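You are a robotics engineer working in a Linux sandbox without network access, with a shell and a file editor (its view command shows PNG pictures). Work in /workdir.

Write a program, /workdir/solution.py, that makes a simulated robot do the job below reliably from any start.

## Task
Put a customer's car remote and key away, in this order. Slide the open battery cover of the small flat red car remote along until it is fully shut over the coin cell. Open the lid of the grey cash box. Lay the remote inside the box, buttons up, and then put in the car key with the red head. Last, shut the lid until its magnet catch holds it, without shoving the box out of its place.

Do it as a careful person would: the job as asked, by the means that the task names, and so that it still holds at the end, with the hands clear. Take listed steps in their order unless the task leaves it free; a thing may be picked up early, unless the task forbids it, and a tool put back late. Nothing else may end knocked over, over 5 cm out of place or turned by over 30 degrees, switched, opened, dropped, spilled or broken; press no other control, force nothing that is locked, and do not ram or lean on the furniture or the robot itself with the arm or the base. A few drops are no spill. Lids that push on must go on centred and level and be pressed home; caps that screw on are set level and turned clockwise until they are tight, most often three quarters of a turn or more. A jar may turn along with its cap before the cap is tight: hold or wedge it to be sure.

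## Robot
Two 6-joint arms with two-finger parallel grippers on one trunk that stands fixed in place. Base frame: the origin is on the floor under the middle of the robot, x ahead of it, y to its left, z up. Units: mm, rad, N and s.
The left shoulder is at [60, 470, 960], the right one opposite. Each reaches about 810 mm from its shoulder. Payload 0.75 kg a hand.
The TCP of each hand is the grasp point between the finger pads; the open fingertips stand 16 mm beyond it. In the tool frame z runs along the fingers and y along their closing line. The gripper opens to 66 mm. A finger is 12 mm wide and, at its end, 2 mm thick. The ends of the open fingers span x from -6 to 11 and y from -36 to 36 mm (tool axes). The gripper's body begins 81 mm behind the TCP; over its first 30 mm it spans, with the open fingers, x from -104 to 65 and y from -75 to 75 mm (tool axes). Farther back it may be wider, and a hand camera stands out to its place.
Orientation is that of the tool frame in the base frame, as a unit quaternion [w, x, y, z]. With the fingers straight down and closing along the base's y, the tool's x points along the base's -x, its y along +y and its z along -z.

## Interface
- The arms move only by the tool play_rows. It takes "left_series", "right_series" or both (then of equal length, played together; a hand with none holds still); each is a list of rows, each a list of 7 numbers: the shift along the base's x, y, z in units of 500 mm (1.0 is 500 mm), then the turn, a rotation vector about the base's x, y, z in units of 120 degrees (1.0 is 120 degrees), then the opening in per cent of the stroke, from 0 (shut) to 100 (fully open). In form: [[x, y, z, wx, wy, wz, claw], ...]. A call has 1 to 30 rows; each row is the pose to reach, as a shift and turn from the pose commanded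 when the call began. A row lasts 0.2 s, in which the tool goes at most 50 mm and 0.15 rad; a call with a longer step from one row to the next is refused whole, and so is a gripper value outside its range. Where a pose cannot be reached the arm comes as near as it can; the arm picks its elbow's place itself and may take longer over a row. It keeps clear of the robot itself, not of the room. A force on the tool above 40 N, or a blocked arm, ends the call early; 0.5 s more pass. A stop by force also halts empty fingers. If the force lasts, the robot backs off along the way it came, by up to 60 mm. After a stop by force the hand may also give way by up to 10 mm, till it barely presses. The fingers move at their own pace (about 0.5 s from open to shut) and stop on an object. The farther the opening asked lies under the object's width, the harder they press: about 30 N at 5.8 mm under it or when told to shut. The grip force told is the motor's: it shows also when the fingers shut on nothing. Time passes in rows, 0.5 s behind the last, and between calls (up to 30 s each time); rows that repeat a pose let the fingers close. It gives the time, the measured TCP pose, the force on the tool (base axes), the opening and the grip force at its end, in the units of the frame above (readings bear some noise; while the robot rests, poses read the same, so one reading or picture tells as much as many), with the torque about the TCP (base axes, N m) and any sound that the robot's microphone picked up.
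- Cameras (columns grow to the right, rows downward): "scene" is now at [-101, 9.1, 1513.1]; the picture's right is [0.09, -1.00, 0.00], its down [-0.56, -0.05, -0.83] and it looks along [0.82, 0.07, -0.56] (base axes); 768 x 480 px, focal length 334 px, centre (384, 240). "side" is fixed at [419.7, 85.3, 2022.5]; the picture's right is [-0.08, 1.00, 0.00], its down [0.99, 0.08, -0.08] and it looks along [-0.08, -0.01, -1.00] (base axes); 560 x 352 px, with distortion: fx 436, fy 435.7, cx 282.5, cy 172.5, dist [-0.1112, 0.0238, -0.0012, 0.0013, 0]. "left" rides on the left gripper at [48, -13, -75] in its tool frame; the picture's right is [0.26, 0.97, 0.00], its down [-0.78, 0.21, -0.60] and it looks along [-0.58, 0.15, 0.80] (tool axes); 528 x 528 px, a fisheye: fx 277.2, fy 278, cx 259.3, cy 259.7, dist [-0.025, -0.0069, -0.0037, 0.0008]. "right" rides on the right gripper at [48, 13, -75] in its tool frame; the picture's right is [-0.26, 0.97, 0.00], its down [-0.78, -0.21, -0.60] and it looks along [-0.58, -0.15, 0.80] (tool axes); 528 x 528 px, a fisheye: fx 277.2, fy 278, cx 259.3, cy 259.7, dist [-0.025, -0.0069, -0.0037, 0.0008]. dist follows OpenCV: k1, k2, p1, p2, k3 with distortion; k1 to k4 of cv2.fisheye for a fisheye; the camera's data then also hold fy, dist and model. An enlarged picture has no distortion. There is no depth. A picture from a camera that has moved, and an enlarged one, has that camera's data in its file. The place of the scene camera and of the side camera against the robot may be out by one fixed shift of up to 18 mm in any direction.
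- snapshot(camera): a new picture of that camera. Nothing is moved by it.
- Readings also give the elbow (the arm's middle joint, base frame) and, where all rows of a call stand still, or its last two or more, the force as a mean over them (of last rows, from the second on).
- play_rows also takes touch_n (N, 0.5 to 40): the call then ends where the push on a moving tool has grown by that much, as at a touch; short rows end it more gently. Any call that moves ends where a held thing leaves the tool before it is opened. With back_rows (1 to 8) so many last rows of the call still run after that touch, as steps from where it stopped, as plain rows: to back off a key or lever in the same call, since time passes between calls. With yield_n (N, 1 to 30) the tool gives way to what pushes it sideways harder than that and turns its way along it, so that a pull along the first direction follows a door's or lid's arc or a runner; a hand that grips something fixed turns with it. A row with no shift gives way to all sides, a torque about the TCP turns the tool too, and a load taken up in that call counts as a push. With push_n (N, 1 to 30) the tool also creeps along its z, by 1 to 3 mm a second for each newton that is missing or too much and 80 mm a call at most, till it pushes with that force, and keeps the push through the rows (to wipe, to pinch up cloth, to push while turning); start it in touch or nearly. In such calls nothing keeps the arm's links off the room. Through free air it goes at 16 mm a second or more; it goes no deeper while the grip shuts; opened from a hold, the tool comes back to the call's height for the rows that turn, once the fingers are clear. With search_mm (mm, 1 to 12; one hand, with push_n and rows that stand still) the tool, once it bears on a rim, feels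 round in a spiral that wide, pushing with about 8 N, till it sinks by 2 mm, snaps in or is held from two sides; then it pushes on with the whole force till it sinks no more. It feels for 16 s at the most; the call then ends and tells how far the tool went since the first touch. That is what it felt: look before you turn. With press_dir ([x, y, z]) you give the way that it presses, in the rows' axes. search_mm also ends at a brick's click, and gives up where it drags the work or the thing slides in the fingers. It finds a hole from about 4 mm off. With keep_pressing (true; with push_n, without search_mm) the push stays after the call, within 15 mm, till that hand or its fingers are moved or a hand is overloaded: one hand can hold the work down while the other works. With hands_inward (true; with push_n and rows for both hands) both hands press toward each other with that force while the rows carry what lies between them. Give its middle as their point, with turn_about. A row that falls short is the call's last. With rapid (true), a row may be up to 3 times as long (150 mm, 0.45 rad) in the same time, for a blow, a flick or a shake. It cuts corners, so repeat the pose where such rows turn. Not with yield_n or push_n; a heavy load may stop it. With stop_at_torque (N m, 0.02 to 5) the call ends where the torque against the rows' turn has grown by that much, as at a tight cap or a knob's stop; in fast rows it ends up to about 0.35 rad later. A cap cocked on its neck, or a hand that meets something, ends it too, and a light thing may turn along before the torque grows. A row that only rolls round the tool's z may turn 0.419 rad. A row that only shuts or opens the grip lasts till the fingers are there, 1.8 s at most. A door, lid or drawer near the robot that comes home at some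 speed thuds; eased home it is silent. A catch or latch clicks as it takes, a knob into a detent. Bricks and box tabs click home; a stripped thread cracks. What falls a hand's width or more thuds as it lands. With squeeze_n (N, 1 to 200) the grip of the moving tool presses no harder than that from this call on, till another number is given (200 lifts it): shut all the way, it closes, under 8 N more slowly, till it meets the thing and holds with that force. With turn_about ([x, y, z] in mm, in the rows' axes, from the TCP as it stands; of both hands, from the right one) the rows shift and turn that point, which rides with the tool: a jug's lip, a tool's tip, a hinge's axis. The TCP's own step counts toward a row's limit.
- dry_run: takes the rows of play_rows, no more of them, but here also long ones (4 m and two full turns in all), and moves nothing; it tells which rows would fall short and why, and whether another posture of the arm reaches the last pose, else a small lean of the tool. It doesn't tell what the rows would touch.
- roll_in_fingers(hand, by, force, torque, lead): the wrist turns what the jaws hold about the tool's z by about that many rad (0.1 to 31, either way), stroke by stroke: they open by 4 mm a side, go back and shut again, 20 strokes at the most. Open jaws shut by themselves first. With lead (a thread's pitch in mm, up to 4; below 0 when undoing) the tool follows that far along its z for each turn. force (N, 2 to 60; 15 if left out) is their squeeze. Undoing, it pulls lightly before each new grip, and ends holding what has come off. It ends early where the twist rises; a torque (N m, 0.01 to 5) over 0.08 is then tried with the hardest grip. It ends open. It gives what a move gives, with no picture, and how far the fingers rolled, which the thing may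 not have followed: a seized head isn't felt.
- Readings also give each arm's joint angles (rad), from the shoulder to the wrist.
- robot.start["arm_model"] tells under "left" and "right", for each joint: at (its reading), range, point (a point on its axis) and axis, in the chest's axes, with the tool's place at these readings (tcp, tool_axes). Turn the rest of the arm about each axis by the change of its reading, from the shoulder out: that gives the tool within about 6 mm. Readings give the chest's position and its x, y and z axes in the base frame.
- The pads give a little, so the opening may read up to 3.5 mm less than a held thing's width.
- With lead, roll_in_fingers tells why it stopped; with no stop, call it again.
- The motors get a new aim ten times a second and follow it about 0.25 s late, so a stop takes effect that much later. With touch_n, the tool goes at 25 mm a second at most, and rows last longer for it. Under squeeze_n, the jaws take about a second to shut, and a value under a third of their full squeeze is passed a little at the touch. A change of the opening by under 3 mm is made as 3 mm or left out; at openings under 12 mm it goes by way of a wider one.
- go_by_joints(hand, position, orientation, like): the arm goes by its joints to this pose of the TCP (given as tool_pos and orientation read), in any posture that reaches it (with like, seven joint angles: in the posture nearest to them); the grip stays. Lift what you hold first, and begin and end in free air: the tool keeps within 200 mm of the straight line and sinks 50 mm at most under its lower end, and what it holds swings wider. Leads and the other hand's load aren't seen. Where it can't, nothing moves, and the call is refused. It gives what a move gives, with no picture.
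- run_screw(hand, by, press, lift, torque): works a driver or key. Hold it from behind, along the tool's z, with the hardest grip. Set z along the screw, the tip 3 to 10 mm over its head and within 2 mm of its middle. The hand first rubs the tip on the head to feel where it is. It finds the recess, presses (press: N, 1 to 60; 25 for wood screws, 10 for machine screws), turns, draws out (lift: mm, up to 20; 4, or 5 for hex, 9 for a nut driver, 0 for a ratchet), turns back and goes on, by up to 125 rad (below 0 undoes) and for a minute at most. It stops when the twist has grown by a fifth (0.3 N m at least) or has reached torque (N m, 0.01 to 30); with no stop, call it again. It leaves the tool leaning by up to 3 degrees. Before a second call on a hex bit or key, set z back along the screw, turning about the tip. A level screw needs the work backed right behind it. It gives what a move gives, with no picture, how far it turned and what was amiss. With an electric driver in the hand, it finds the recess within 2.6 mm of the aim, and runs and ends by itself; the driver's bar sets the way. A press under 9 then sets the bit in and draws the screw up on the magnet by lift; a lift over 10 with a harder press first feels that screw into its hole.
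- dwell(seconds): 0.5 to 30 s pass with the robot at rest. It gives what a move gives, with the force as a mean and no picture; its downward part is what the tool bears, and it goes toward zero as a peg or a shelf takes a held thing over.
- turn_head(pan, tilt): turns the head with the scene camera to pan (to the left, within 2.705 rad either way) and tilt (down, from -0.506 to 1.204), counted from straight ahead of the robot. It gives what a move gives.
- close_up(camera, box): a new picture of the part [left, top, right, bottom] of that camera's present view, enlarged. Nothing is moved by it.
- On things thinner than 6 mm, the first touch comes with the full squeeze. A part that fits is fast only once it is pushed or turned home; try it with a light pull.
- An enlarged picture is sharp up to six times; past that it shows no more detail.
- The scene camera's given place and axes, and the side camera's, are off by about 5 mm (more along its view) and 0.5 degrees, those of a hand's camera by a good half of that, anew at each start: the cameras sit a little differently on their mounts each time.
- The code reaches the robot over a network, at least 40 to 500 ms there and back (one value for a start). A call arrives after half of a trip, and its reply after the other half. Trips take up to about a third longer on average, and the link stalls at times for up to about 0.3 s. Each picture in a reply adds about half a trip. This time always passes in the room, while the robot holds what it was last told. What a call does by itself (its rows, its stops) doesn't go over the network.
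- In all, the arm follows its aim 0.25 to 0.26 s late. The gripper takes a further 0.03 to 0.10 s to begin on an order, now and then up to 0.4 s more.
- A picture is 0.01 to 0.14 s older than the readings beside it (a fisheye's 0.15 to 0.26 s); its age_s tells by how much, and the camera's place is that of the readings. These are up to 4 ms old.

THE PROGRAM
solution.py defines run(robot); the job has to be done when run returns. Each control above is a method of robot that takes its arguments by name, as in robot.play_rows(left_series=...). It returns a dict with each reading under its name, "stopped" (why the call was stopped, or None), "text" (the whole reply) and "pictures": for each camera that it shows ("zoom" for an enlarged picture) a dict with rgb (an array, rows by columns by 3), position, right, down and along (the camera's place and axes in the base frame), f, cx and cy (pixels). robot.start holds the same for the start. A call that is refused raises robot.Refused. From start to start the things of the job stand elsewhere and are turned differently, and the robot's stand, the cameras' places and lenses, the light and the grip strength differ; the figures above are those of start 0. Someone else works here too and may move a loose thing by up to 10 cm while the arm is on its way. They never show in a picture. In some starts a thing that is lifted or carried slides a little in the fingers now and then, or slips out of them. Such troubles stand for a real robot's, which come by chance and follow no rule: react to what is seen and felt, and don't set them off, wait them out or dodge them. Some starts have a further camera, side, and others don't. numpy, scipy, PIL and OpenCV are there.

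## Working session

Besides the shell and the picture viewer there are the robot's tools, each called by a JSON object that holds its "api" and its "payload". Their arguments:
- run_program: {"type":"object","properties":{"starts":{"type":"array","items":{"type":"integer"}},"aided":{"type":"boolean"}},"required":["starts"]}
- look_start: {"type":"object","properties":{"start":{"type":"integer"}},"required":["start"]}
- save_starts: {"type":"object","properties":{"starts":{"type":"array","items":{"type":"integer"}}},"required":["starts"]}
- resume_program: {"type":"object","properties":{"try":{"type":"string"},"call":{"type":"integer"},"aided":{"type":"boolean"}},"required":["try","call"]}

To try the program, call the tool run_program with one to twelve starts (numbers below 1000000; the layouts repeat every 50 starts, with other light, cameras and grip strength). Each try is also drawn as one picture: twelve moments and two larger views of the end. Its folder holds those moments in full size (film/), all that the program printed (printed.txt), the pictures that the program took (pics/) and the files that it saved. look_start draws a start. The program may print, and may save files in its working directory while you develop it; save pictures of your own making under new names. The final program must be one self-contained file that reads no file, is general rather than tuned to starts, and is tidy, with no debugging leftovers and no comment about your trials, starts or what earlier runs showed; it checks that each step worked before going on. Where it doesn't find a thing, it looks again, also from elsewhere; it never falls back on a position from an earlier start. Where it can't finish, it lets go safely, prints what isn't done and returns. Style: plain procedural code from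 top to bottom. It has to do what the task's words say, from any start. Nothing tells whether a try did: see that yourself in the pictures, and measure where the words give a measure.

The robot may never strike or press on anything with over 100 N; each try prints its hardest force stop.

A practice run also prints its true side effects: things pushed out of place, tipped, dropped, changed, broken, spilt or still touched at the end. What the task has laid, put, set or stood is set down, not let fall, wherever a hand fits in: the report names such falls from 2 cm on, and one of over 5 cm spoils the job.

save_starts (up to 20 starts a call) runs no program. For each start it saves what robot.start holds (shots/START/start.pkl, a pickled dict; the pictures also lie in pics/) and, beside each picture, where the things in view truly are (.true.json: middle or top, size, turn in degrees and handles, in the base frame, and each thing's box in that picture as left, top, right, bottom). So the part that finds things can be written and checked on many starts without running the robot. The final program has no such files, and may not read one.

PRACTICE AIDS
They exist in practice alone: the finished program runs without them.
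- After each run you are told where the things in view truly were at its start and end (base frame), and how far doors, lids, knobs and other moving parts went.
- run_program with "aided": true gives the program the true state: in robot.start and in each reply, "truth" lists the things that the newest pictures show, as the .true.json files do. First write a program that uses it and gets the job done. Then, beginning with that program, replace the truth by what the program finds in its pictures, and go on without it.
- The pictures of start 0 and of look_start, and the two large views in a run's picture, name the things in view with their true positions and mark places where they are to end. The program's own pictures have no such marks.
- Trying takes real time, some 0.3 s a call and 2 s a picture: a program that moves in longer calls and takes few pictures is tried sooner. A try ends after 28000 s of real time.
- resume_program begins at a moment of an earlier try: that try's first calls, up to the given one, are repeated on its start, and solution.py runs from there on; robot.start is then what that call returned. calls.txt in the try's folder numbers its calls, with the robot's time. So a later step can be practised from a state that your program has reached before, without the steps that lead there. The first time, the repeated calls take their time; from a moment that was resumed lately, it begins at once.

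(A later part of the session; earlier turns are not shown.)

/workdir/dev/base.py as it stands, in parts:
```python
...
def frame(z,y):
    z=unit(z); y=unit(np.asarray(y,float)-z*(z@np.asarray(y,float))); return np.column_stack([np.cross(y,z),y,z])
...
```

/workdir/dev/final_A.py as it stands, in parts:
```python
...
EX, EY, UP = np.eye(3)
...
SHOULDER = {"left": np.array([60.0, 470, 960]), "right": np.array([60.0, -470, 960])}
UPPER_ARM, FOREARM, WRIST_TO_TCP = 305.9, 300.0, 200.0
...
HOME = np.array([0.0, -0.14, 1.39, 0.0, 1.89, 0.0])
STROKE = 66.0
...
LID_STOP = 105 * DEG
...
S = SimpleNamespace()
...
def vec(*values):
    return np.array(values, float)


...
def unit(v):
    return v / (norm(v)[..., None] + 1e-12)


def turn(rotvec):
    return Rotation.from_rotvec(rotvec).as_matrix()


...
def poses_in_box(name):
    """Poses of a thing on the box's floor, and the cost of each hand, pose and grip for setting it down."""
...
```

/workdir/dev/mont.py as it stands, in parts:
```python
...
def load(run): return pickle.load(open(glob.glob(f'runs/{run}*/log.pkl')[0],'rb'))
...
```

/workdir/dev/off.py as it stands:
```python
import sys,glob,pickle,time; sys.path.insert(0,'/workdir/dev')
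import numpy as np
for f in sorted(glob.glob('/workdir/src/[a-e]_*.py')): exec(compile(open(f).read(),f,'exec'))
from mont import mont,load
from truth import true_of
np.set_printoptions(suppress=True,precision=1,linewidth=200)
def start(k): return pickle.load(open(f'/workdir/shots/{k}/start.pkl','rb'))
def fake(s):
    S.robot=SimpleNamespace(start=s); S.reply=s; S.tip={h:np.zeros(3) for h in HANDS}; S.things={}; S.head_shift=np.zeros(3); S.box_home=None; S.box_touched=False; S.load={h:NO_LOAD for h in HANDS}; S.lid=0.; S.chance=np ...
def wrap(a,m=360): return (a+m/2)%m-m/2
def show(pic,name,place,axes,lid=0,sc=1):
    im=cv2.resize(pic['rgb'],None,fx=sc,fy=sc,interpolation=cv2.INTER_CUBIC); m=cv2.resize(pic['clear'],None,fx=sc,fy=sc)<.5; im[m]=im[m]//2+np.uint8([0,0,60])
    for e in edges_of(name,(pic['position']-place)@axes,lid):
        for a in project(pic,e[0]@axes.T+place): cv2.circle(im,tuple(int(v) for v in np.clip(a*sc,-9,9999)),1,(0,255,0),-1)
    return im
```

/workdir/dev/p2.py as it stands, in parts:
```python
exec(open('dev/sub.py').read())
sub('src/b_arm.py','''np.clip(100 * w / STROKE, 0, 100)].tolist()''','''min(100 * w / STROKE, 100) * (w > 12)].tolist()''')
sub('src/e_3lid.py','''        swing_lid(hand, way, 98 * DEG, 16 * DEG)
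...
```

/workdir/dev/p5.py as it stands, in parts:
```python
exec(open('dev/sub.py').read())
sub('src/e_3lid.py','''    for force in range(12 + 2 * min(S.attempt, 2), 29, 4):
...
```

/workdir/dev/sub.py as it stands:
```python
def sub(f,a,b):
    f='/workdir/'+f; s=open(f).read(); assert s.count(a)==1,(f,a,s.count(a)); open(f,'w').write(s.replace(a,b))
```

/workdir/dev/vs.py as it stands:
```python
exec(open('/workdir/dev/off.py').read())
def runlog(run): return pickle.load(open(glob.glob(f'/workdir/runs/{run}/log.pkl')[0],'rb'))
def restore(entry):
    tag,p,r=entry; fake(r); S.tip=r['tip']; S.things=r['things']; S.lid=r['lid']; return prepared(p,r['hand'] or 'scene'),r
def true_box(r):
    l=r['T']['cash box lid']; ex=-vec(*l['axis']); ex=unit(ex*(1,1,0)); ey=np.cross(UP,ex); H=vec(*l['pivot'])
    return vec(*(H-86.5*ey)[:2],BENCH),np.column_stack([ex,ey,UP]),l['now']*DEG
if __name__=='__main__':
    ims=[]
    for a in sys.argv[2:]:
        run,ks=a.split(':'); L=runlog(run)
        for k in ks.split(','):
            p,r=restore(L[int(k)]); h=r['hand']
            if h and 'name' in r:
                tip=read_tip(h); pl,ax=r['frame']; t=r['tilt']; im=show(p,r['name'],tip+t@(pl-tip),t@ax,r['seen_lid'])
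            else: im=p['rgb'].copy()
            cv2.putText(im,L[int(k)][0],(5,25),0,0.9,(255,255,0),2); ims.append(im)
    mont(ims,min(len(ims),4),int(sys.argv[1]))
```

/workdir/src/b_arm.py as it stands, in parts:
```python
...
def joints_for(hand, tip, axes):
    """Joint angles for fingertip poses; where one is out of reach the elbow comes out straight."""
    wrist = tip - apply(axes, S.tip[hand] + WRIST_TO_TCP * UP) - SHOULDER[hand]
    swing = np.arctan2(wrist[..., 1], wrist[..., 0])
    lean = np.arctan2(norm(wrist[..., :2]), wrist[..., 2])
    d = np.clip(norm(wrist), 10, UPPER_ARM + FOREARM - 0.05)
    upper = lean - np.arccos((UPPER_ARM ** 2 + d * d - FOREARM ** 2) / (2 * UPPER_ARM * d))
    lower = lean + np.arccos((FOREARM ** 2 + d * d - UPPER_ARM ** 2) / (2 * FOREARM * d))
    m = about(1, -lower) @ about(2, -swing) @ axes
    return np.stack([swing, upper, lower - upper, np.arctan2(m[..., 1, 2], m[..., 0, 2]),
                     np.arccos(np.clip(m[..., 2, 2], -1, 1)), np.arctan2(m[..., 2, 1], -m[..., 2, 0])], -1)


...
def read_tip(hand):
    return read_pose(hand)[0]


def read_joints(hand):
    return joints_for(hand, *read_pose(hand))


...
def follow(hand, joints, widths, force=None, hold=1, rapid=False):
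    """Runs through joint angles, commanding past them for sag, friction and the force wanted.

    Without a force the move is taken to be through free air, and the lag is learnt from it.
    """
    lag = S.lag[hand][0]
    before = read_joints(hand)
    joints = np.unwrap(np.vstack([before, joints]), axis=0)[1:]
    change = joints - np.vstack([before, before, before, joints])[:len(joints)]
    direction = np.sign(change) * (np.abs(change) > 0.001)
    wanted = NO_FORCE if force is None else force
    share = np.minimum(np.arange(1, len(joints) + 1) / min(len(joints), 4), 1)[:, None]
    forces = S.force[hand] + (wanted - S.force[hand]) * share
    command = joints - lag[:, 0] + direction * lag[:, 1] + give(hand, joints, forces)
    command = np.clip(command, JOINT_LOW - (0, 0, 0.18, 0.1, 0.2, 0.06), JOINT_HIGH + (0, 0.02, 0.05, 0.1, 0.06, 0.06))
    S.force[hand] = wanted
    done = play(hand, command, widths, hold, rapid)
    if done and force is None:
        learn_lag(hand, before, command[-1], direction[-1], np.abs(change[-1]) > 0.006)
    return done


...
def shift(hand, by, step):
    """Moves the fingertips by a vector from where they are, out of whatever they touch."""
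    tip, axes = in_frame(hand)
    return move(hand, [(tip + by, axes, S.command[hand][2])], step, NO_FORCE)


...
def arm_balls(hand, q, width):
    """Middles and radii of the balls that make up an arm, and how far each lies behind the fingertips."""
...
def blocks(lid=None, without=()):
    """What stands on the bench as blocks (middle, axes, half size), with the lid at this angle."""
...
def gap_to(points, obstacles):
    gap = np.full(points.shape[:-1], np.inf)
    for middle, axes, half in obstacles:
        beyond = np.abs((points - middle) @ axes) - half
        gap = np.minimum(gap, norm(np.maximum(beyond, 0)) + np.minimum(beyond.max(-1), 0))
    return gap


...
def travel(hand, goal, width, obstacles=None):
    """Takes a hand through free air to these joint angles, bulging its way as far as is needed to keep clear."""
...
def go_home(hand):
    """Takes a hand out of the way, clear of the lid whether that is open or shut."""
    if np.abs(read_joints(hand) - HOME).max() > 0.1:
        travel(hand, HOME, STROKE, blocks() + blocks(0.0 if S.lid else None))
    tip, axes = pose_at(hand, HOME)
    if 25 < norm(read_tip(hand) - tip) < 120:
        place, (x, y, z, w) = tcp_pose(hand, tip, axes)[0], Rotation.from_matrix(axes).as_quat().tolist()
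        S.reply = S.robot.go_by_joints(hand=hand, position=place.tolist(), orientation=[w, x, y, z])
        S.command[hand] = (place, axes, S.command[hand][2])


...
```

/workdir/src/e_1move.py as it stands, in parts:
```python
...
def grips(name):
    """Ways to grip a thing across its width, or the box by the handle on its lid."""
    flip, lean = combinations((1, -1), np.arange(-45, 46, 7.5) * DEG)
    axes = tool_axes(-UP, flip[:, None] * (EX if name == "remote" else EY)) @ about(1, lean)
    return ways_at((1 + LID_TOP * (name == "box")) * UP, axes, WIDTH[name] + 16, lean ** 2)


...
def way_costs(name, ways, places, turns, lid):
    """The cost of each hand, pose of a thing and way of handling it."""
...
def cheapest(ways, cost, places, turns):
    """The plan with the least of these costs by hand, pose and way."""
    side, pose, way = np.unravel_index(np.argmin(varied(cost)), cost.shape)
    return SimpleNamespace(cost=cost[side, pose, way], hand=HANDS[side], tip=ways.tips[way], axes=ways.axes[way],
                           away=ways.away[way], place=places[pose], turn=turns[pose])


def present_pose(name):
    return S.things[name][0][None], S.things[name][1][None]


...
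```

{"api": "run_program", "payload": {"starts": [247,243,205,222], "aided": true}}

```text
start 247: the program ran to its end; ended at 401 s after 193 calls; force stops 1, the hardest at 40 N; side effects: none; picture: runs/072_start247/film.png
truly, at the start (base frame, mm): red car remote battery cover middle [350.0, -24.0, 894.0], slid to 24.0 (shut 0.0, open 24.0); cash box lid middle [513.0, 21.0, 956.0], turned to -0.0 degrees (shut 0.0, open 105.0); red car remote middle [351.0, -24.0, 886.0], turned -94.0 degrees; car key middle [571.0, 343.0, 883.0], turned -110.0 degrees; blister pack middle [451.0, 429.0, 884.0], turned -88.0 degrees; blister pack middle [450.0, 519.0, 884.0], turned -87.0 degrees; blister pack middle [451.0, 609.0, 884.0], turned -91.0 degrees; access card middle [497.0, -372.0, 883.0], turned -91.0 degrees; battery pack middle [520.0, -620.0, 906.0], turned -82.0 degrees; card tray middle [530.0, -320.0, 886.0], turned -90.0 degrees; access card middle [563.0, -372.0, 883.0], turned -89.0 degrees; access card middle [497.0, -268.0, 883.0], turned -91.0 degrees; battery pack middle [510.0, -730.0, 906.0], turned -95.0 degrees; access card middle [563.0, -268.0, 883.0], turned -90.0 degrees
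truly, at the end (base frame, mm): red car remote battery cover middle [498.0, 59.0, 898.0], slid to 0.0 (shut 0.0, open 24.0); cash box lid middle [515.0, 22.0, 956.0], turned to -0.0 degrees (shut 0.0, open 105.0); red car remote middle [521.0, 58.0, 890.0], turned 86.0 degrees; car key middle [513.0, -6.0, 887.0], turned 148.0 degrees; red car remote unlock button middle [545.0, 66.0, 900.0], slid to -0.0 (shut 0.0, open 2.0); red car remote lock button middle [544.0, 47.0, 900.0], slid to -0.0 (shut 0.0, open 2.0); coin cell middle [501.0, 61.0, 894.0], turned 86.0 degrees; cash box middle [518.0, 22.0, 906.0], turned -93.0 degrees; label printer print button middle [735.0, 64.0, 933.0], slid to -0.0 (shut 0.0, open 2.0); label printer middle [750.0, 100.0, 922.0], turned -90.0 degrees; label printer lid middle [820.0, 100.0, 970.0], turned to -0.0 degrees (shut 0.0, open 100.0); access card middle [497.0, -372.0, 883.0], turned -91.0 degrees; battery pack middle [520.0, -620.0, 906.0], turned -82.0 degrees; electronics bench cards drawer middle [426.0, -100.0, 758.0], slid to 0.0 (shut 0.0, open 330.0); access card middle [497.0, -268.0, 883.0], turned -91.0 degrees; access card middle [563.0, -268.0, 883.0], turned -90.0 degrees
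truly, parts that move: red car remote battery cover slides from 0 (shut) to 24 (open) mm: 24 at the start, -0 to 24 on the way, 0 at the end; cash box lid turns from 0 (shut) to 105 (open) degrees: -0 at the start, -0 to 105 on the way, -0 at the end; red car remote lock button slides from 0 (shut) to 2 (open) mm: -0 at the start, -0 to -0 on the way, -0 at the end; red car remote unlock button slides from 0 (shut) to 2 (open) mm: -0 at the start, -0 to -0 on the way, -0 at the end; label printer print button slides from 0 (shut) to 2 (open) mm: -0 at the start, -0 to -0 on the way, -0 at the end; electronics bench cards drawer slides from 0 (shut) to 330 (open) mm: 0 at the start, 0 to 0 on the way, 0 at the end; heat sealer arm turns from 0 (shut) to 28 (open) degrees: -0 at the start, -0 to -0 on the way, -0 at the end; label printer lid turns from 0 (shut) to 100 (open) degrees: -0 at the start, -0 to -0 on the way, -0 at the end
71 carry remote r c1 True; 88 cover 24.2 24.0; 100 cover 3.6 4.0; 115 HEARD thud; 121 cover -0.2 0.0; 124 == shut-bat True [515 21 -93]; 154 hold_box r True 0 lid -0.0; 177 break_catch l True 1 lid 21.6; 190 ajar 24 lid 23.8; 233 == open-box True [532 21 -88]; 278 carry remote l c2 True; 278 == layi-rem True [532 22 -88]; 324 carry key l c4 True; 324 == putt-key True [531 21 -88]; 365 HEARD click; 371 == shut-box True [515 26 -83]; 392 STOP stopped in row 4 (left hand): the force on the tool passed its limit at 40 N (the readings; 396 SHORT left  row 8 (row 8: the arm is stretched; short by 4.0 mm and 0.0 rad); 398 SHORT left  row 2 (row 2: the arm is stretched; short by 20.0 mm and 0.035 rad); 399 move_box off [2.5 0.8] -0.1; 399 == leav-box True [518 22 -93]; 399 SHORT left  row 1 (row 1: the arm is stretched; short by 24.0 mm and 0.035 rad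)

start 243: the program ran to its end; ended at 378 s after 171 calls; force stops 0; side effects: none; picture: runs/072_start243/film.png
truly, at the start (base frame, mm): red car remote battery cover middle [454.0, -207.0, 894.0], slid to 24.0 (shut 0.0, open 24.0); cash box lid middle [429.0, -8.0, 956.0], turned to -0.0 degrees (shut 0.0, open 105.0); red car remote middle [453.0, -207.0, 886.0], turned 92.0 degrees; car key middle [524.0, 225.0, 883.0], turned -133.0 degrees; blister pack middle [450.0, 469.0, 884.0], turned -87.0 degrees; blister pack middle [451.0, 559.0, 884.0], turned -91.0 degrees; blister pack middle [451.0, 379.0, 884.0], turned -88.0 degrees; access card middle [497.0, -422.0, 883.0], turned -91.0 degrees; access card middle [497.0, -318.0, 883.0], turned -91.0 degrees; card tray middle [530.0, -370.0, 886.0], turned -90.0 degrees; access card middle [563.0, -422.0, 883.0], turned -89.0 degrees; battery pack middle [520.0, -670.0, 906.0], turned -82.0 degrees; coin cell middle [431.0, -208.0, 890.0], turned 92.0 degrees; access card middle [563.0, -318.0, 883.0], turned -90.0 degrees
truly, at the end (base frame, mm): red car remote battery cover middle [388.0, 3.0, 898.0], slid to 0.0 (shut 0.0, open 24.0); cash box lid middle [429.0, -13.0, 956.0], turned to -0.0 degrees (shut 0.0, open 105.0); red car remote middle [405.0, 18.0, 890.0], turned 132.0 degrees; car key middle [449.0, -45.0, 887.0], turned -49.0 degrees; blister pack middle [450.0, 469.0, 884.0], turned -87.0 degrees; blister pack middle [451.0, 379.0, 884.0], turned -88.0 degrees; blister pack middle [451.0, 559.0, 884.0], turned -91.0 degrees; access card middle [497.0, -422.0, 883.0], turned -91.0 degrees; access card middle [497.0, -318.0, 883.0], turned -91.0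 degrees; card tray middle [530.0, -370.0, 886.0], turned -90.0 degrees; access card middle [563.0, -422.0, 883.0], turned -89.0 degrees; battery pack middle [520.0, -670.0, 906.0], turned -82.0 degrees; access card middle [563.0, -318.0, 883.0], turned -90.0 degrees
truly, parts that move: red car remote battery cover slides from 0 (shut) to 24 (open) mm: 24 at the start, -0 to 24 on the way, 0 at the end; cash box lid turns from 0 (shut) to 105 (open) degrees: -0 at the start, -0 to 105 on the way, -0 at the end; red car remote lock button slides from 0 (shut) to 2 (open) mm: -0 at the start, -0 to -0 on the way, -0 at the end; red car remote unlock button slides from 0 (shut) to 2 (open) mm: -0 at the start, -0 to -0 on the way, -0 at the end; electronics bench cards drawer slides from 0 (shut) to 330 (open) mm: 0 at the start, 0 to 0 on the way, 0 at the end; label printer print button slides from 0 (shut) to 2 (open) mm: -0 at the start, -0 to -0 on the way, -0 at the end; heat sealer arm turns from 0 (shut) to 28 (open) degrees: -0 at the start, -0 to -0 on the way, -0 at the end; label printer lid turns from 0 (shut) to 100 (open) degrees: -0 at the start, -0 to -0 on the way, -0 at the end
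36 cover 24.2 24.0; 49 cover 4.3 3.9; 63 HEARD thud; 69 cover 0.3 0.0; 72 == shut-bat True [431 -7 -48]; 106 hold_box l True 0 lid -0.0; 133 break_catch r True 1 lid 18.8; 153 ajar 21 lid 21.2; 198 == open-box True [450 -5 -49]; 243 carry remote r c1 True; 243 == layi-rem True [450 -4 -49]; 300 carry key l c6 True; 300 == putt-key True [450 -4 -49]; 334 HEARD click; 347 == shut-box True [446 -8 -47]; 377 move_box off [ 0.2 -4.2] -0.3; 377 == leav-box True [431 -11 -49]

start 205: the program ran to its end; ended at 505 s after 223 calls; force stops 0; side effects: none; picture: runs/072_start205/film.png
truly, at the start (base frame, mm): red car remote battery cover middle [362.0, -194.0, 894.0], slid to 24.0 (shut 0.0, open 24.0); cash box lid middle [423.0, 32.0, 956.0], turned to -0.0 degrees (shut 0.0, open 105.0); red car remote middle [363.0, -194.0, 886.0], turned -102.0 degrees; cash box top [422.0, 30.0, 884.0], turned 139.0 degrees; car key middle [510.0, 230.0, 883.0], turned 87.0 degrees; blister pack middle [451.0, 509.0, 884.0], turned -91.0 degrees; blister pack middle [450.0, 419.0, 884.0], turned -87.0 degrees; access card middle [497.0, -472.0, 883.0], turned -91.0 degrees; blister pack middle [451.0, 329.0, 884.0], turned -88.0 degrees; access card middle [497.0, -368.0, 883.0], turned -91.0 degrees; card tray middle [530.0, -420.0, 886.0], turned -90.0 degrees; access card middle [563.0, -472.0, 883.0], turned -89.0 degrees; red car remote unlock button middle [338.0, -198.0, 896.0], slid to -0.0 (shut 0.0, open 2.0); coin cell middle [385.0, -198.0, 890.0], turned -102.0 degrees; access card middle [563.0, -368.0, 883.0], turned -90.0 degrees; red car remote lock button middle [341.0, -180.0, 896.0], slid to -0.0 (shut 0.0, open 2.0)
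truly, at the end (base frame, mm): red car remote battery cover middle [411.0, 78.0, 898.0], slid to 0.0 (shut 0.0, open 24.0); cash box lid middle [424.0, 36.0, 956.0], turned to -0.0 degrees (shut 0.0, open 105.0); red car remote middle [397.0, 60.0, 890.0], turned -40.0 degrees; car key middle [457.0, 17.0, 887.0], turned 118.0 degrees; blister pack middle [451.0, 509.0, 884.0], turned -91.0 degrees; blister pack middle [450.0, 419.0, 884.0], turned -87.0 degrees; access card middle [497.0, -472.0, 883.0], turned -91.0 degrees; blister pack middle [451.0, 329.0, 884.0], turned -88.0 degrees; access card middle [497.0, -368.0, 883.0], turned -91.0 degrees; card tray middle [530.0, -420.0, 886.0], turned -90.0 degrees; access card middle [563.0, -472.0, 883.0], turned -89.0 degrees; access card middle [563.0, -368.0, 883.0], turned -90.0 degrees; battery pack middle [520.0, -720.0, 906.0], turned -82.0 degrees; key record middle [450.0, 780.0, 880.0], its own corners [[336.0, 648.0, 880.0], [545.0, 633.0, 880.0], [564.0, 912.0, 880.0], [355.0, 927.0, 880.0]], 100% lying open
truly, parts that move: red car remote battery cover slides from 0 (shut) to 24 (open) mm: 24 at the start, -0 to 24 on the way, 0 at the end; cash box lid turns from 0 (shut) to 105 (open) degrees: -0 at the start, -0 to 105 on the way, -0 at the end; red car remote unlock button slides from 0 (shut) to 2 (open) mm: -0 at the start, -0 to -0 on the way, -0 at the end; red car remote lock button slides from 0 (shut) to 2 (open) mm: -0 at the start, -0 to -0 on the way, -0 at the end; electronics bench cards drawer slides from 0 (shut) to 330 (open) mm: 0 at the start, 0 to 0 on the way, 0 at the end; label printer print button slides from 0 (shut) to 2 (open) mm: -0 at the start, -0 to -0 on the way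, -0 at the end; heat sealer arm turns from 0 (shut) to 28 (open) degrees: -0 at the start, -0 to -0 on the way, -0 at the end; label printer lid turns from 0 (shut) to 100 (open) degrees: -0 at the start, -0 to -0 on the way, -0 at the end
36 cover 24.6 24.0; 49 cover 4.2 4.0; 67 HEARD thud; 74 cover -0.1 0.0; 77 == shut-bat True [422 30 139]; 125 carry remote r c11 True; 173 carry remote l c5 True; 220 move_box off [5.2 3.1] 0.2; 247 hold_box r True 0 lid -0.0; 264 break_catch l True 1 lid 17.8; 280 ajar 20 lid 20.0; 320 == open-box True [441 10 164]; 373 carry remote l c1 True; 373 == layi-rem True [438 11 164]; 418 carry key l c2 True; 418 == putt-key True [439 12 164]; 459 HEARD click; 468 == shut-box True [431 32 162]; 504 move_box off [0.4 3.8] 0.4; 504 == leav-box True [422 34 140]

start 222: the program ran to its end; ended at 353 s after 177 calls; force stops 1, the hardest at 40 N; side effects: none; picture: runs/072_start222/film.png
truly, at the start (base frame, mm): red car remote battery cover middle [406.0, -132.0, 894.0], slid to 24.0 (shut 0.0, open 24.0); cash box lid middle [418.0, 160.0, 956.0], turned to -0.0 degrees (shut 0.0, open 105.0); red car remote middle [407.0, -131.0, 886.0], turned -21.0 degrees; car key middle [358.0, 338.0, 883.0], turned -1.0 degrees; access card middle [497.0, -372.0, 883.0], turned -91.0 degrees; cash box middle [420.0, 159.0, 906.0], turned -131.0 degrees; battery pack middle [520.0, -620.0, 906.0], turned -82.0 degrees; card tray middle [530.0, -320.0, 886.0], turned -90.0 degrees; access card middle [563.0, -372.0, 883.0], turned -89.0 degrees; access card middle [497.0, -268.0, 883.0], turned -91.0 degrees; battery pack middle [510.0, -730.0, 906.0], turned -95.0 degrees; red car remote unlock button middle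 [407.0, -157.0, 896.0], slid to -0.0 (shut 0.0, open 2.0); red car remote lock button middle [389.0, -150.0, 896.0], slid to -0.0 (shut 0.0, open 2.0); access card middle [563.0, -268.0, 883.0], turned -90.0 degrees
truly, at the end (base frame, mm): red car remote battery cover middle [430.0, 140.0, 898.0], slid to 0.0 (shut 0.0, open 24.0); cash box lid middle [421.0, 163.0, 956.0], turned to -0.0 degrees (shut 0.0, open 105.0); red car remote middle [412.0, 126.0, 890.0], turned -50.0 degrees; car key middle [456.0, 206.0, 887.0], turned -50.0 degrees; blister pack middle [451.0, 429.0, 884.0], turned -88.0 degrees; blister pack middle [450.0, 519.0, 884.0], turned -87.0 degrees; blister pack middle [451.0, 609.0, 884.0], turned -91.0 degrees; access card middle [497.0, -372.0, 883.0], turned -91.0 degrees; battery pack middle [520.0, -620.0, 906.0], turned -82.0 degrees; card tray middle [530.0, -320.0, 886.0], turned -90.0 degrees; access card middle [497.0, -268.0, 883.0], turned -91.0 degrees; access card middle [563.0, -372.0, 883.0], turned -89.0 degrees; cash box middle [423.0, 162.0, 906.0], turned -132.0 degrees; battery pack middle [510.0, -730.0, 906.0], turned -95.0 degrees; access card middle [563.0, -268.0, 883.0], turned -90.0 degrees; coin cell middle [432.0, 140.0, 894.0], turned -20.0 degrees
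truly, parts that move: red car remote battery cover slides from 0 (shut) to 24 (open) mm: 24 at the start, 0 to 24 on the way, 0 at the end; cash box lid turns from 0 (shut) to 105 (open) degrees: -0 at the start, -0 to 105 on the way, -0 at the end; red car remote unlock button slides from 0 (shut) to 2 (open) mm: -0 at the start, -0 to -0 on the way, -0 at the end; red car remote lock button slides from 0 (shut) to 2 (open) mm: -0 at the start, -0 to -0 on the way, -0 at the end; label printer print button slides from 0 (shut) to 2 (open) mm: -0 at the start, -0 to -0 on the way, -0 at the end; electronics bench cards drawer slides from 0 (shut) to 330 (open) mm: 0 at the start, 0 to 0 on the way, 0 at the end; heat sealer arm turns from 0 (shut) to 28 (open) degrees: -0 at the start, -0 to -0 on the way, -0 at the end; label printer lid turns from 0 (shut) to 100 (open) degrees: -0 at the start, -0 to -0 on the way, -0 at the end
38 cover 23.9 24.0; 50 cover 4.0 4.3; 61 STOP stopped in row 1 (right hand): the force on the tool passed its limit at 40 N (the reading; 61 HEARD thud; 66 cover -0.3 0.0; 68 == shut-bat True [420 159 -131]; 104 hold_box r True 0 lid -0.0; 129 break_catch l True 1 lid 19.5; 142 ajar 21 lid 21.1; 186 == open-box True [436 153 -129]; 236 carry remote r c4 True; 236 == layi-rem True [436 153 -129]; 282 carry key l c0 True; 282 == putt-key True [429 140 -127]; 311 HEARD click; 323 == shut-box True [425 145 -130]; 352 move_box off [2.6 3. ] -0.4; 352 == leav-box True [423 162 -132]
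```

```bash
cd /workdir; tail -24 runs/072_start247/log.txt | cut -c1-175; echo; grep -B7 -A3 STOP runs/072_start222/log.txt | cut -c1-130; grep -h "STOP.*limit" -B1 runs/0[6-7]*/log.txt | grep -v "^--" | cut -c1-110
```

```text
  371 == shut-box True [515 26 -83]
  371 survey#43 @175 {'b': [513, 28, -83]} lid 0 | lid -0.0 piv [601.0, 36.0, 934.0] cov 0.0 rem [512.0, 62.0, 890.0] key [515.0, -2.0, 887.0]
  377  travel l e [-2.2 -3.1 -8.3] q [-0.56, 0.74, 0.73, -0.63, 1.19, 0.98]
  377 sight#44 box ok q0.89 lid0 d [ 4.5 -8.7 -4.7] tilt [2.4 0.4 0. ] tip [-29.9  -5.2 175.9]
  380  move l at [ -4.6  -3.  117.2] w30.7 g0 F[-3 -2  3] e [ 1.8 -3.  -2.3]
  380 sight#45 box ok q0.91 lid0 d [ 3.1 -8.8 -4. ] tilt [2. 0. 0.] tip [ -4.4  -1.6 116.5]
  383  move l at [ 3.6 -3.8 92.1] w30.7 g0 F[2 3 6] e [ 0.1 -3.8 -2.4]
  385  move l at [ 5.8 -1.  86.1] w30.7 g0 F[-1 -1 10] e [ 2.2 -1.   5.6]
  386  stay l at [ 5.6 -1.3 86.2] w30.7 g0 F[-8 -6 -3]
  388  grip 0 l at [ 5.8 -1.8 86.3] w7.8 g23 F[-6 -7 -1]
  390  move l at [14.7 -7.6 85.6] w7.8 g23 F[-23 -26  -9] e [ 4.1 -4.8 -0.7]
  392  move l at [ 4.4  3.9 85.4] w7.8 g23 F[  0  -3 -10] e [-3.4  3.4 -0.9]
  392 STOP stopped in row 4 (left hand): the force on the tool passed its limit at 40 N (the readings
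  394  move l at [12.2 -2.  85.5] w7.8 g23 F[-1 -5  0] e [ 0.   2.2 -0.8]
  396  stay l at [11.7  1.1 94.9] w21.8 g0 F[13 15  3]
  396 SHORT left  row 8 (row 8: the arm is stretched; short by 4.0 mm and 0.0 rad)
  398  move l at [  1.6   6.3 178.5] w21.8 g0 F[-6 -8  0] e [-3.   4.1  6.6]
  398 SHORT left  row 2 (row 2: the arm is stretched; short by 20.0 mm and 0.035 rad)
  399  travel l e [ 228.9 -434.9  -80.9] q [0.0, -0.14, 1.39, 0.0, 1.89, 0.0]
  399 survey#46 @192 {'b': [516, 24, -93]} lid 0 | lid -0.0 piv [603.0, 17.0, 934.0] cov 0.0 rem [521.0, 58.0, 890.0] key [513.0, -6.0, 887.0]
  399 move_box off [2.5 0.8] -0.1
  399 == leav-box True [518 22 -93]
  399 SHORT left  row 1 (row 1: the arm is stretched; short by 24.0 mm and 0.035 rad)
  401  travel l e [ 231.5 -423.1  -76.5] q [0.0, -0.14, 1.39, 0.0, 1.89, 0.0]

   52 sight#11 remote ok q0.97 lid0 d [-4.8  5.5 -1.1] tilt [-1.9 -1.2  0. ] tip [ 4.  20.6 26.6]
   54  move r at [ 5.  20.4 15.9] w50.3 g0 F[2 5 5] e [ 0.3 -1.6 -2.8]
   55  move r at [ 5.4 20.3 11.9] w51.1 g2 F[ 3 12 19] e [ 0.7 -1.7  0.2]
   57  stay r at [ 5.3 20.7 12.5] w44.5 g2 F[-3 -9  4]
   58  grip 38 r at [ 5.  21.2 13.3] w39.0 g2 F[0 1 5]
   60  grip 35 r at [ 5.4 22.1 13.1] w37.1 g5 F[ 3 14 11]
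   61  grip 32 r at [ 5.2 22.3 13.6] w33.5 g5 F[-1  0  5]
   61 STOP stopped in row 1 (right hand): the force on the tool passed its limit at 40 N (the reading
   61 HEARD thud
   62  grip 29 r at [ 5.6 22.5 16.7] w28.9 g0 F[1 4 3]
   63  stay r at [ 9.  26.1 17.8] w46.0 g0 F[ 4 14 -2]
   62  grip 32 r at [-4.  22.5 12.8] w33.0 g7 F[ 1 -1  6]
   62 STOP stopped in row 1 (right hand): the force on the tool passed its limit at 40 N (the reading
   99  grip 32 r at [-4.3 20.3 13.4] w36.4 g10 F[-2  7  7]
   99 STOP stopped in row 1 (right hand): the force on the tool passed its limit at 40 N (the reading
  387  move l at [ 3.7 -0.1 86.6] w7.8 g34 F[-19 -26  -8] e [-3.6  3.6 -0.3]
  387 STOP stopped in row 5 (left hand): the force on the tool passed its limit at 40 N (the readings
  311  move r at [-125.4  -42.5   47.9] w0.0 g24 F[ 0 -6  8] e [-0.1 -1.8  5.4]
  311 STOP stopped in row 6 (right hand): the force on the tool passed its limit at 40 N (the reading
  238  move l at [ 55.3 -16.2  85.4] w7.8 g21 F[-24  25  -8] e [ 5.3  1.6 -0.9]
  238 STOP stopped in row 5 (left hand): the force on the tool passed its limit at 40 N (the readings
   61  grip 32 r at [ 5.2 22.3 13.6] w33.5 g5 F[-1  0  5]
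   61 STOP stopped in row 1 (right hand): the force on the tool passed its limit at 40 N (the reading
  392  move l at [ 4.4  3.9 85.4] w7.8 g23 F[  0  -3 -10] e [-3.4  3.4 -0.9]
  392 STOP stopped in row 4 (left hand): the force on the tool passed its limit at 40 N (the readings
```

```bash
cd /workdir; python3 -c "
from PIL import Image
import glob
f=sorted(glob.glob('runs/072_start247/film/*.png')); print(f[-3:])
im=Image.open('runs/072_start247/film.png').crop((0,400,1280,1000)); im.save('v/m.png')"
```

```text
['runs/072_start247/film/09_334s.png', 'runs/072_start247/film/10_398s.png', 'runs/072_start247/film/11_401s.png']
```

View /workdir/v/m.png

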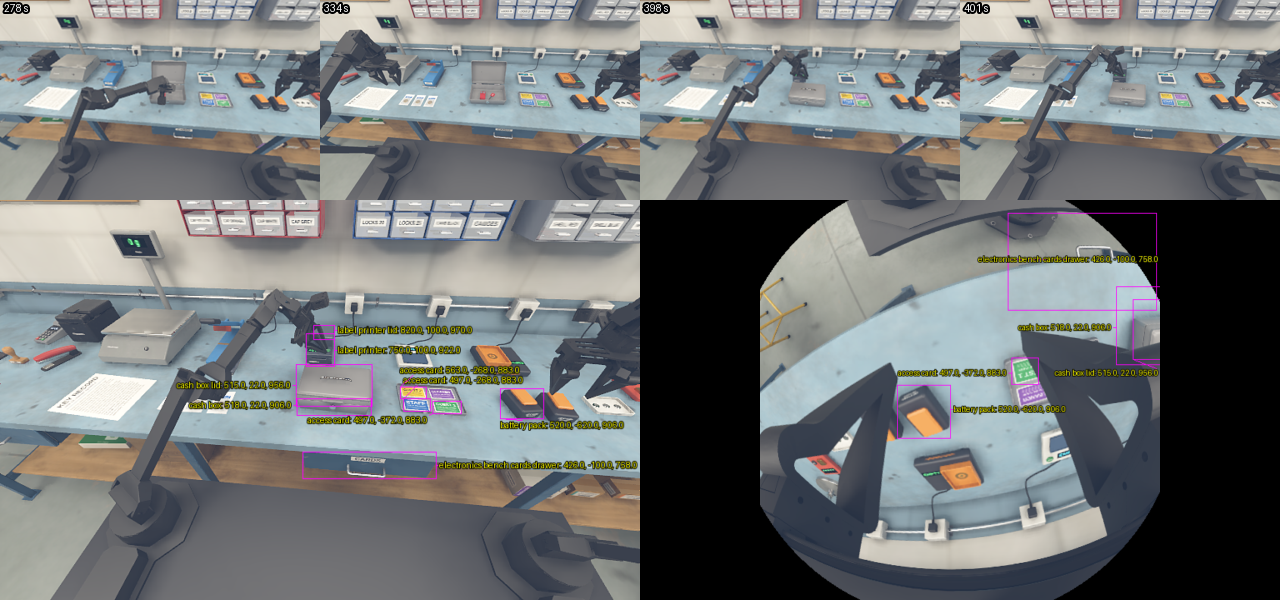

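```bash
cd /workdir; cat > /tmp/q.py <<'EOF'
__name__='x'
exec(open('/workdir/dev/vs.py').read())
np.set_printoptions(precision=3)
L=runlog('072_start247'); tag,p,r=L[-1]; fake(r); S.tip=r['tip']
ck=pickle.load(open('/workdir/runs/072_start247/ckpt.pkl','rb')); st=pickle.loads(ck[max(ck)])
print(r['left_joint angles'], read_joints('left'), r['left_tool_pos']); c=st['command']['left']; print('cmd',c[0], joints_for('left',c[0]+c[1]@S.tip['left'],c[1]), st['lag']['left'][0].T, st['force'])
print([ (k,v) for k,v in r.items() if 'reach' in k]); print(r['text'][:700])
EOF
OMP_NUM_THREADS=1 python3 /tmp/q.py; grep -h "SHORT" runs/0[5-7]*/log.txt | cut -c1-120 | head -20; tail -8 runs/072_start247/calls.txt
```

```text
[0.564, 0.892, 0.0, 0.26, 0.572, 1.534, -0.859] [-0.564  1.083  0.074 -0.574  1.53   0.86 ] [526.0, 47.1, 1073.8]
cmd [ 518.764   47.755 1090.309] [-0.576  0.963  0.25  -0.553  1.445  0.876] [[ 0.004  0.016  0.024 -0.01  -0.013  0.012]
 [ 0.002  0.023  0.005  0.006  0.006  0.006]] {'left': array([0., 0., 0.]), 'right': array([0., 0., 0.])}
[('left hand out of reach, approached as far as the arm can', 'row 2 (row 2: the arm is stretched; short by 20.0 mm and 0.035 rad)')]
clock: 399.2
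left_tool_pos: [526.0, 47.1, 1073.8]
left_orientation: [0.255, 0.65, 0.673, -0.243]
left_contact_force: [11.6, -6.8, -2.1]
left_wrist_torque: [0.06, 0.18, -0.18]
left_width: 21.8
left_grip_force: 0.0
left_joint angles: [0.564, 0.892, 0.0, 0.26, 0.572, 1.534, -0.859]
left_elbow: [289.0, 324.9, 1102.1]
left hand out of reach, approached as far as the arm can: row 2 (row 2: the arm is stretched; short by 20.0 mm and 0.035 rad)
right_tool_pos: [296.3, -473.8, 1163.0]
right_orientation: [0.009, 0.002, 1.0, -0.004]
right_contact_force: [-0.2, 0.1, 0.2]
right_wrist_torque: [0.0, -0.01, 0.01]
right_width: 65.9
right_grip_force: 0.1
right_joint angles: [-0.009, -0.361, 0.0, 1.588, -0.01,
  844 SHORT left  row 1 (row 1: the arm is stretched; short by 12.0 mm and 0.035 rad)
  849 SHORT left  row 1 (row 1: the arm is stretched; short by 20.0 mm and 0.07 rad)
  396 SHORT left  row 8 (row 8: the arm is stretched; short by 4.0 mm and 0.0 rad)
  398 SHORT left  row 2 (row 2: the arm is stretched; short by 20.0 mm and 0.035 rad)
  399 SHORT left  row 1 (row 1: the arm is stretched; short by 24.0 mm and 0.035 rad)
186 392.1 s play_rows
187 393.5 s play_rows
188 395.5 s play_rows
189 397.8 s play_rows
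190 399.2 s play_rows
191 399.3 s snapshot
192 399.7 s close_up
193 401.3 s play_rows
```

```bash
cd /workdir; cat > /tmp/e6.py <<'EOF'
exec(open('dev/sub.py').read())
sub('src/b_arm.py', '''where one is out of reach the elbow comes out straight."""''', '''where one is out of reach the elbow comes out just past its limit."""''')
sub('src/b_arm.py', '''UPPER_ARM + FOREARM - 0.05)''', '''UPPER_ARM + FOREARM - 5.5)''')
sub('src/b_arm.py', '''JOINT_LOW - (0, 0, 0.18, 0.1, 0.2, 0.06)''', '''JOINT_LOW - (0, 0, 0.1, 0.1, 0.2, 0.06)''')
sub('src/b_arm.py', '''    if np.abs(read_joints(hand) - HOME).max() > 0.1:
        travel(hand, HOME, STROKE, blocks() + blocks(0.0 if S.lid else None))
''', '''    obstacles = blocks() + blocks(0.0 if S.lid else None)
    if np.abs(read_joints(hand) - HOME).max() > 0.1 and not travel(hand, HOME, STROKE, obstacles):
        shift(hand, 30 * unit(SHOULDER[hand] + 400 * UP - read_tip(hand)) @ S.frame[hand][1], 45)
        travel(hand, HOME, STROKE, obstacles)
''')
EOF
python3 /tmp/e6.py; ls runs/071_start247/pics/*.png | xargs -n1 basename | sed -n 5,45p | tr '\n' ' '; sed -n 36,78p runs/071_start247/calls.txt | awk '{printf "%s:%s:%s ", $1,$2,substr($4,1,4)}'
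```

```text
002_scene.png 003_zoom.png 005_left.png 009_right.png 012_scene.png 013_zoom.png 014_scene.png 015_zoom.png 016_zoom.png 017_zoom.png 021_right.png 024_right.png 041_right.png 044_scene.png 045_zoom.png 049_left.png 052_left.png 053_zoom.png 055_left.png 063_left.png 064_zoom.png 066_left.png 078_left.png 080_zoom.png 085_scene.png 086_zoom.png 087_zoom.png 088_zoom.png 091_scene.png 092_right.png 095_right.png 104_left.png 106_left.png 116_right.png 118_right.png 134_scene.png 135_zoom.png 136_scene.png 137_zoom.png 138_zoom.png 140_left.png 36:76.6:clos 37:81.8:play 38:85.4:play 39:85.6:snap 40:87.9:play 41:88.1:snap 42:89.0:clos 43:91.3:play 44:91.5:snap 45:93.0:play 46:94.5:play 47:96.9:play 48:98.5:play 49:99.8:play 50:99.9:snap 51:100.9:clos 52:102.8:play 53:103.0:snap 54:104.5:play 55:106.2:play 56:107.6:play 57:109.0:play 58:115.1:play 59:116.5:play 60:118.2:play 61:119.8:play 62:121.0:play 63:121.2:snap 64:122.1:clos 65:123.7:play 66:128.8:play 67:132.7:play 68:132.8:snap 69:133.2:clos 70:134.1:clos 71:134.8:clos 72:141.9:play 73:142.0:snap 74:142.2:snap 75:144.6:play 76:146.1:play 77:146.2:snap 78:148.8:play 
```

```bash
cd /workdir; python3 - <<'EOF'
import cv2,numpy as np,glob,json
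ims=[]
for k in ('041_right','055_left','066_left','078_left','080_zoom'):
    im=cv2.imread(f'runs/071_start247/pics/{k}.png'); im=cv2.resize(im,(380,380)); cv2.putText(im,k,(5,22),0,0.7,(0,255,255),2); ims.append(im)
cv2.imwrite('v/m.png',np.hstack(ims))
EOF
sed -n 16,36p runs/071_start247/calls.txt | awk '{printf "%s:%s:%s ", $1,$2,substr($4,1,4)}'; echo; sed -n 9,52p runs/072_start247/log.txt | cut -c1-105
```

```text
16:31.3:play 17:35.0:play 18:35.1:snap 19:37.7:play 20:37.9:snap 21:39.6:play 22:41.5:play 23:42.7:play 24:45.2:play 25:47.8:play 26:53.0:play 27:57.8:play 28:60.6:play 29:63.3:play 30:65.5:play 31:67.8:play 32:70.2:play 33:70.3:snap 34:76.1:play 35:76.2:snap 36:76.6:clos 
   21 survey#4 @15 {'b': [514, 23, -93], 'r': [349, -23, -94], 'k': [560, 357, -110]} lid 0 | lid -0.0 pi
   35  travel r e [-0.6  0.9 -9.4] q [1.18, 0.69, 0.95, -0.38, 1.39, -1.85]
   35 sight#5 remote ok q0.98 lid0 d [ 7.5 -1.6 -2.4] tilt [-2.4  0.   0. ] tip [ -2.9 -18.   90.9]
   38  move r at [ 2.4 -1.9 33.1] w62.9 g0 F[-5  1  7] e [ 2.4 -1.2 -4.8]
   38 sight#6 remote ok q0.98 lid0 d [ 6.  -2.3 -2.9] tilt [-2.9 -0.6  0. ] tip [ 1.6 -0.4 33.6]
   40  move r at [-0.2  5.1 13.4] w62.9 g0 F[-3  1  6] e [-0.2  0.5  0.5]
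   42  move r at [-0.5  4.3  3.8] w61.8 g0 F[-6  1 16] e [-0.5 -0.3  4.8]
   43  stay r at [0.1 3.9 3.9] w62.9 g0 F[ 7 -2 -2]
   46  grip 30.0 r at [-0.2  3.5  4.3] w39.2 g22 F[ 6 -2  0]
   48  move r at [ 2.6 -9.  78.3] w39.2 g22 F[  3  -1 -11] e [ 2.6 -1.6 -2.6]
   61  travel r e [ 0.4 -1.4 -2.1] q [0.95, 0.57, 1.19, 0.26, 1.07, 2.43]
   64  move r at [  31.2 -182.6   16.4] w39.2 g22 F[-5  4  6] e [ 2.5  1.2 -0.5]
   66  move r at [  30.3 -182.     1.8] w39.2 g22 F[ 2  0 12] e [3.8 1.9 2.9]
   68  stay r at [  31.2 -185.6    1.8] w54.0 g0 F[ 2 -4 -2]
   71  move r at [  45.7 -183.8   70.2] w54.0 g0 F[ 2 -2 -9] e [ 3.9  1.4 -1.6]
   71 sight#7 remote ok q0.98 lid0 d [0. 0. 0.] tilt [-0.8 -1.8  0. ] tip [ -2.  -11.8  72.8]
   71 carry remote r c1 True
   77  travel r e [-3.3 -2.4  4.5] q [0.0, -0.14, 1.39, 0.0, 1.89, 0.0]
   77 survey#8 @36 {'b': [514, 23, -93]} lid 0 | lid -0.0 piv [601.0, 17.0, 934.0] cov 24.0 rem [336.0, -
   86  travel l e [-0.7 -1.1 -5.2] q [-1.08, 0.66, 0.93, 0.1, 1.37, 2.07]
   86 sight#9 remote ok q0.96 lid0 d [  8.9 -10.1   0.6] tilt [-0.5 -1.2  0. ] tip [-11.1  22.5 100.1]
   88  move l at [ 1.5 18.2 51.7] w65.9 g0 F[ 1 -3  6] e [-1.3  1.7 -4.1]
   88 sight#10 remote ok q0.89 lid0 d [  6.1 -11.5  -0.4] tilt [-1.2 -0.9  0. ] tip [ 4.2 19.6 52.7]
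   88 cover 24.2 24.0
   92  move l at [ 1.9 -2.9 31.3] w0.0 g18 F[-8 14  0] e [-2.7 -3.   0.5]
   92 sight#12 remote ok q0.97 lid0 d [  5.  -12.6   2.1] tilt [ 0.4 -0.4  0. ] tip [ 2.9 -1.7 28.8]
   94  move l at [ 4.7  2.  19.6] w0.0 g18 F[-12  19  -3] e [-0.3  2.2 -1.3]
   95  move l at [ 5.5  0.1 15.8] w0.0 g17 F[-3  6 11] e [ 0.6  0.3 -0.1]
   98  move l at [ 5.9 21.3 15.5] w0.0 g18 F[ 11 -18   6] e [ 1.  -1.7 -0.3]
   99  move l at [ 4.3 21.9 35.4] w0.0 g18 F[ 1 -1 -9] e [-1.6  0.6 -5.1]
  100  move l at [ 3.7 18.1 54.4] w65.9 g0 F[-1  2 -8] e [ 0.9  1.6 -1.4]
  100 sight#13 remote ok q0.82 lid0 d [  6.1 -11.1   1.4] tilt [ 0.3 -1.2  0. ] tip [ 2.6 16.5 55.1]
  100 cover 3.6 4.0
  103  move l at [ 5.4 20.8 27.2] w50.0 g0 F[ 12 -21  -1] e [ 0.7 -1.3 -1.7]
  103 sight#15 remote ok q0.89 lid0 d [  3.4 -10.8   0.1] tilt [-1.  -3.3  0. ] tip [ 8.2 20.7 28.4]
  105  move l at [ 5.3 21.1 16.6] w50.0 g0 F[ 12 -20  -1] e [ 0.4 -0.9 -1.3]
  106  move l at [ 4.9 22.8 12.7] w50.0 g0 F[ 11 -17   3] e [-0.1  0.8  1.8]
  108  stay l at [ 4.3 22.7 13.1] w44.8 g1 F[  8 -13   9]
  109  grip 38 l at [ 4.3 22.9 13.3] w41.4 g6 F[  8 -12  10]
  115  grip 35 l at [ 4.  23.3 13.4] w40.0 g10 F[ 6 -9  8]
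  115 HEARD thud
  117  grip 32 l at [ 4.1 23.5 14.3] w31.1 g3 F[ 4 -5  7]
  118  stay l at [ 4.1 23.8 13.2] w46.2 g0 F[  9 -13   2]
  120  move l at [ 2.3 25.9 36.9] w46.2 g0 F[  0   0 -10] e [-1.9  2.1 -1.3]
```

View /workdir/v/m.png

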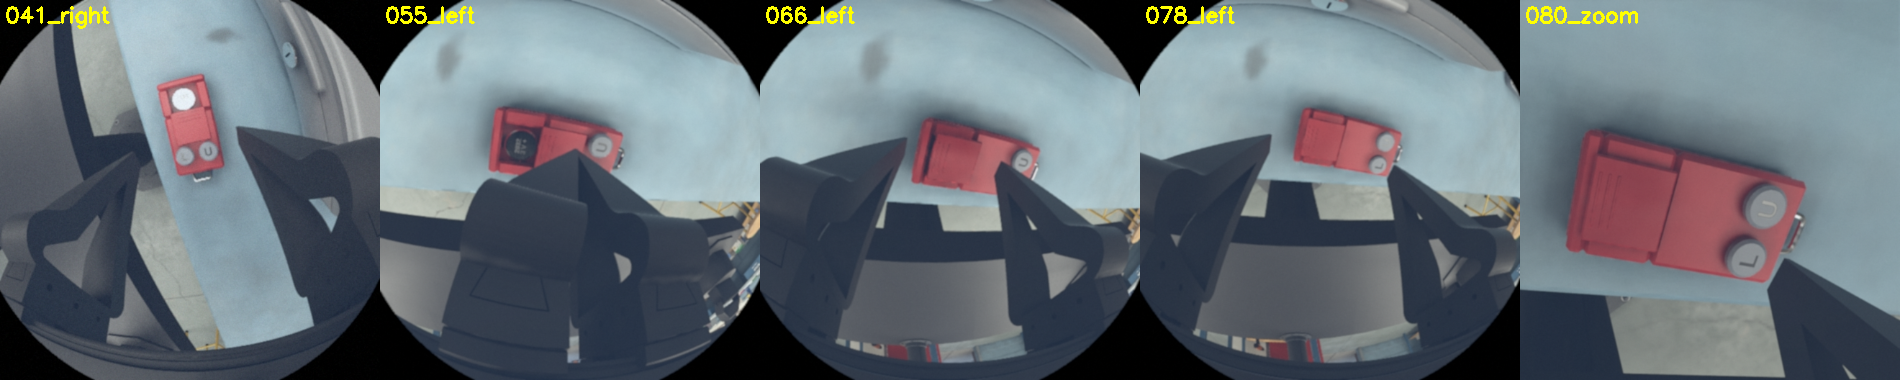

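```bash
cd /workdir; python3 - <<'EOF'
import cv2,numpy as np,glob,json
fs=sorted(glob.glob('runs/071_start247/pics/*.png')); 
print([f.split('/')[-1][:-4] for f in fs[-32:]])
for f in fs[-32:]:
    if 'left' in f or 'right' in f:
        j=json.load(open(f[:-3]+'json')); print(f.split('/')[-1], j['position'], j['along'])
EOF
```

```text
['106_left', '116_right', '118_right', '134_scene', '135_zoom', '136_scene', '137_zoom', '138_zoom', '140_left', '142_left', '153_left', '159_left', '163_scene', '164_zoom', '165_zoom', '167_left', '169_left', '177_left', '183_left', '185_scene', '186_zoom', '189_left', '191_left', '200_scene', '201_zoom', '202_scene', '203_zoom', '205_scene', '206_left', '208_left', '218_scene', '219_zoom']
106_left.png [294.9, 7.7, 977.5] [0.9751, 0.0191, -0.221]
116_right.png [459.6, -244.3, 1079.1] [0.5438, 0.7667, -0.3413]
118_right.png [452.9, -213.4, 1006.7] [0.5533, 0.769, -0.3203]
140_left.png [354.2, 22.8, 1068.4] [-0.1652, 0.0145, -0.9862]
142_left.png [348.3, 11.7, 1005.3] [-0.1692, 0.0249, -0.9853]
153_left.png [498.4, 75.3, 1058.2] [-0.0162, -0.146, -0.9891]
159_left.png [498.3, 57.7, 1056.0] [0.0046, -0.1802, -0.9836]
167_left.png [586.1, 468.1, 1013.4] [-0.1761, -0.9454, -0.2743]
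169_left.png [590.3, 445.7, 966.9] [-0.129, -0.907, -0.4009]
177_left.png [480.6, 95.4, 1007.5] [0.52, -0.8086, -0.2749]
183_left.png [488.6, 104.2, 1004.5] [0.5136, -0.8091, -0.2855]
189_left.png [638.8, 303.1, 1182.1] [-0.0041, -0.7972, -0.6037]
191_left.png [629.0, 289.5, 1107.0] [-0.0234, -0.7772, -0.6289]
206_left.png [483.6, 151.3, 1077.4] [0.2395, -0.9573, -0.1618]
208_left.png [487.0, 130.3, 1025.7] [0.2702, -0.939, -0.2124]
```

```bash
cd /workdir; cat > dev/t14.py <<'EOF'
__name__='x'
exec(open('/workdir/dev/vs.py').read())
_blocks=blocks; EXTRA=[False]
def blocks(lid=None,without=()):
    b=_blocks(lid,without)
    if EXTRA[0] and 'remote' in S.things and 'remote' not in without:
        p,a=S.things['remote']; b.append((p+a@vec(0,-24,15),a,vec(20,12,15)))
    return b
rows=[]
for f in sorted(glob.glob('/workdir/runs/06[0389]*/ckpt.pkl')+glob.glob('/workdir/runs/07[02]*/ckpt.pkl')):
    ck=pickle.load(open(f,'rb')); sts=[pickle.loads(ck[k]) for k in sorted(ck)]
    sts=[s for s in sts if s['lid'] and 'key' in s['things'] and 'remote' in s['things'] and 883<s['things']['remote'][0][2]<890 and s['things']['key'][0][2]<881]
    if not sts: continue
    vars(S).update(sts[-1]); S.attempt=0; row=[f.split('/')[-2][1:].replace('_start',':')]
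    for EXTRA[0] in (False,True):
        places,turns,cost=poses_in_box('key'); pl=cheapest(grips('key'),cost+way_costs('key',grips('key'),*present_pose('key'),LID_STOP),places,turns)
        q=joints_for(pl.hand,pl.place+pl.turn@pl.tip,pl.turn@pl.axes); m,r,_=arm_balls(pl.hand,q,42.)
        p,a=S.things['remote']; row+=[round(pl.cost,1),round((gap_to(m,[(p+a@vec(0,-24,9),a,vec(17,7.5,9))])-r).min())]
    rows.append(row)
for r in sorted(rows,key=lambda r:r[2])[:14]: print(*r)
print(len(rows), max(r[3]-r[1] for r in rows))
EOF
OMP_NUM_THREADS=1 timeout 570 python3 dev/t14.py
```

```text
60:84 5.7 4 107.2 10
69:1 5.9 4 9.4 20
63:94 6.2 7 9.1 16
63:101 3.0 9 4.3 18
70:1 2.7 11 4.9 16
70:33 1.8 11 2.4 18
63:97 4.6 13 4.9 28
60:88 7.9 16 8.9 16
60:93 2.6 17 3.7 17
72:243 5.8 17 6.3 26
72:247 4.4 17 4.8 26
60:89 2.9 19 3.6 19
68:130 3.4 20 3.9 72
69:16 0.7 23 0.7 23
40 101.5
```

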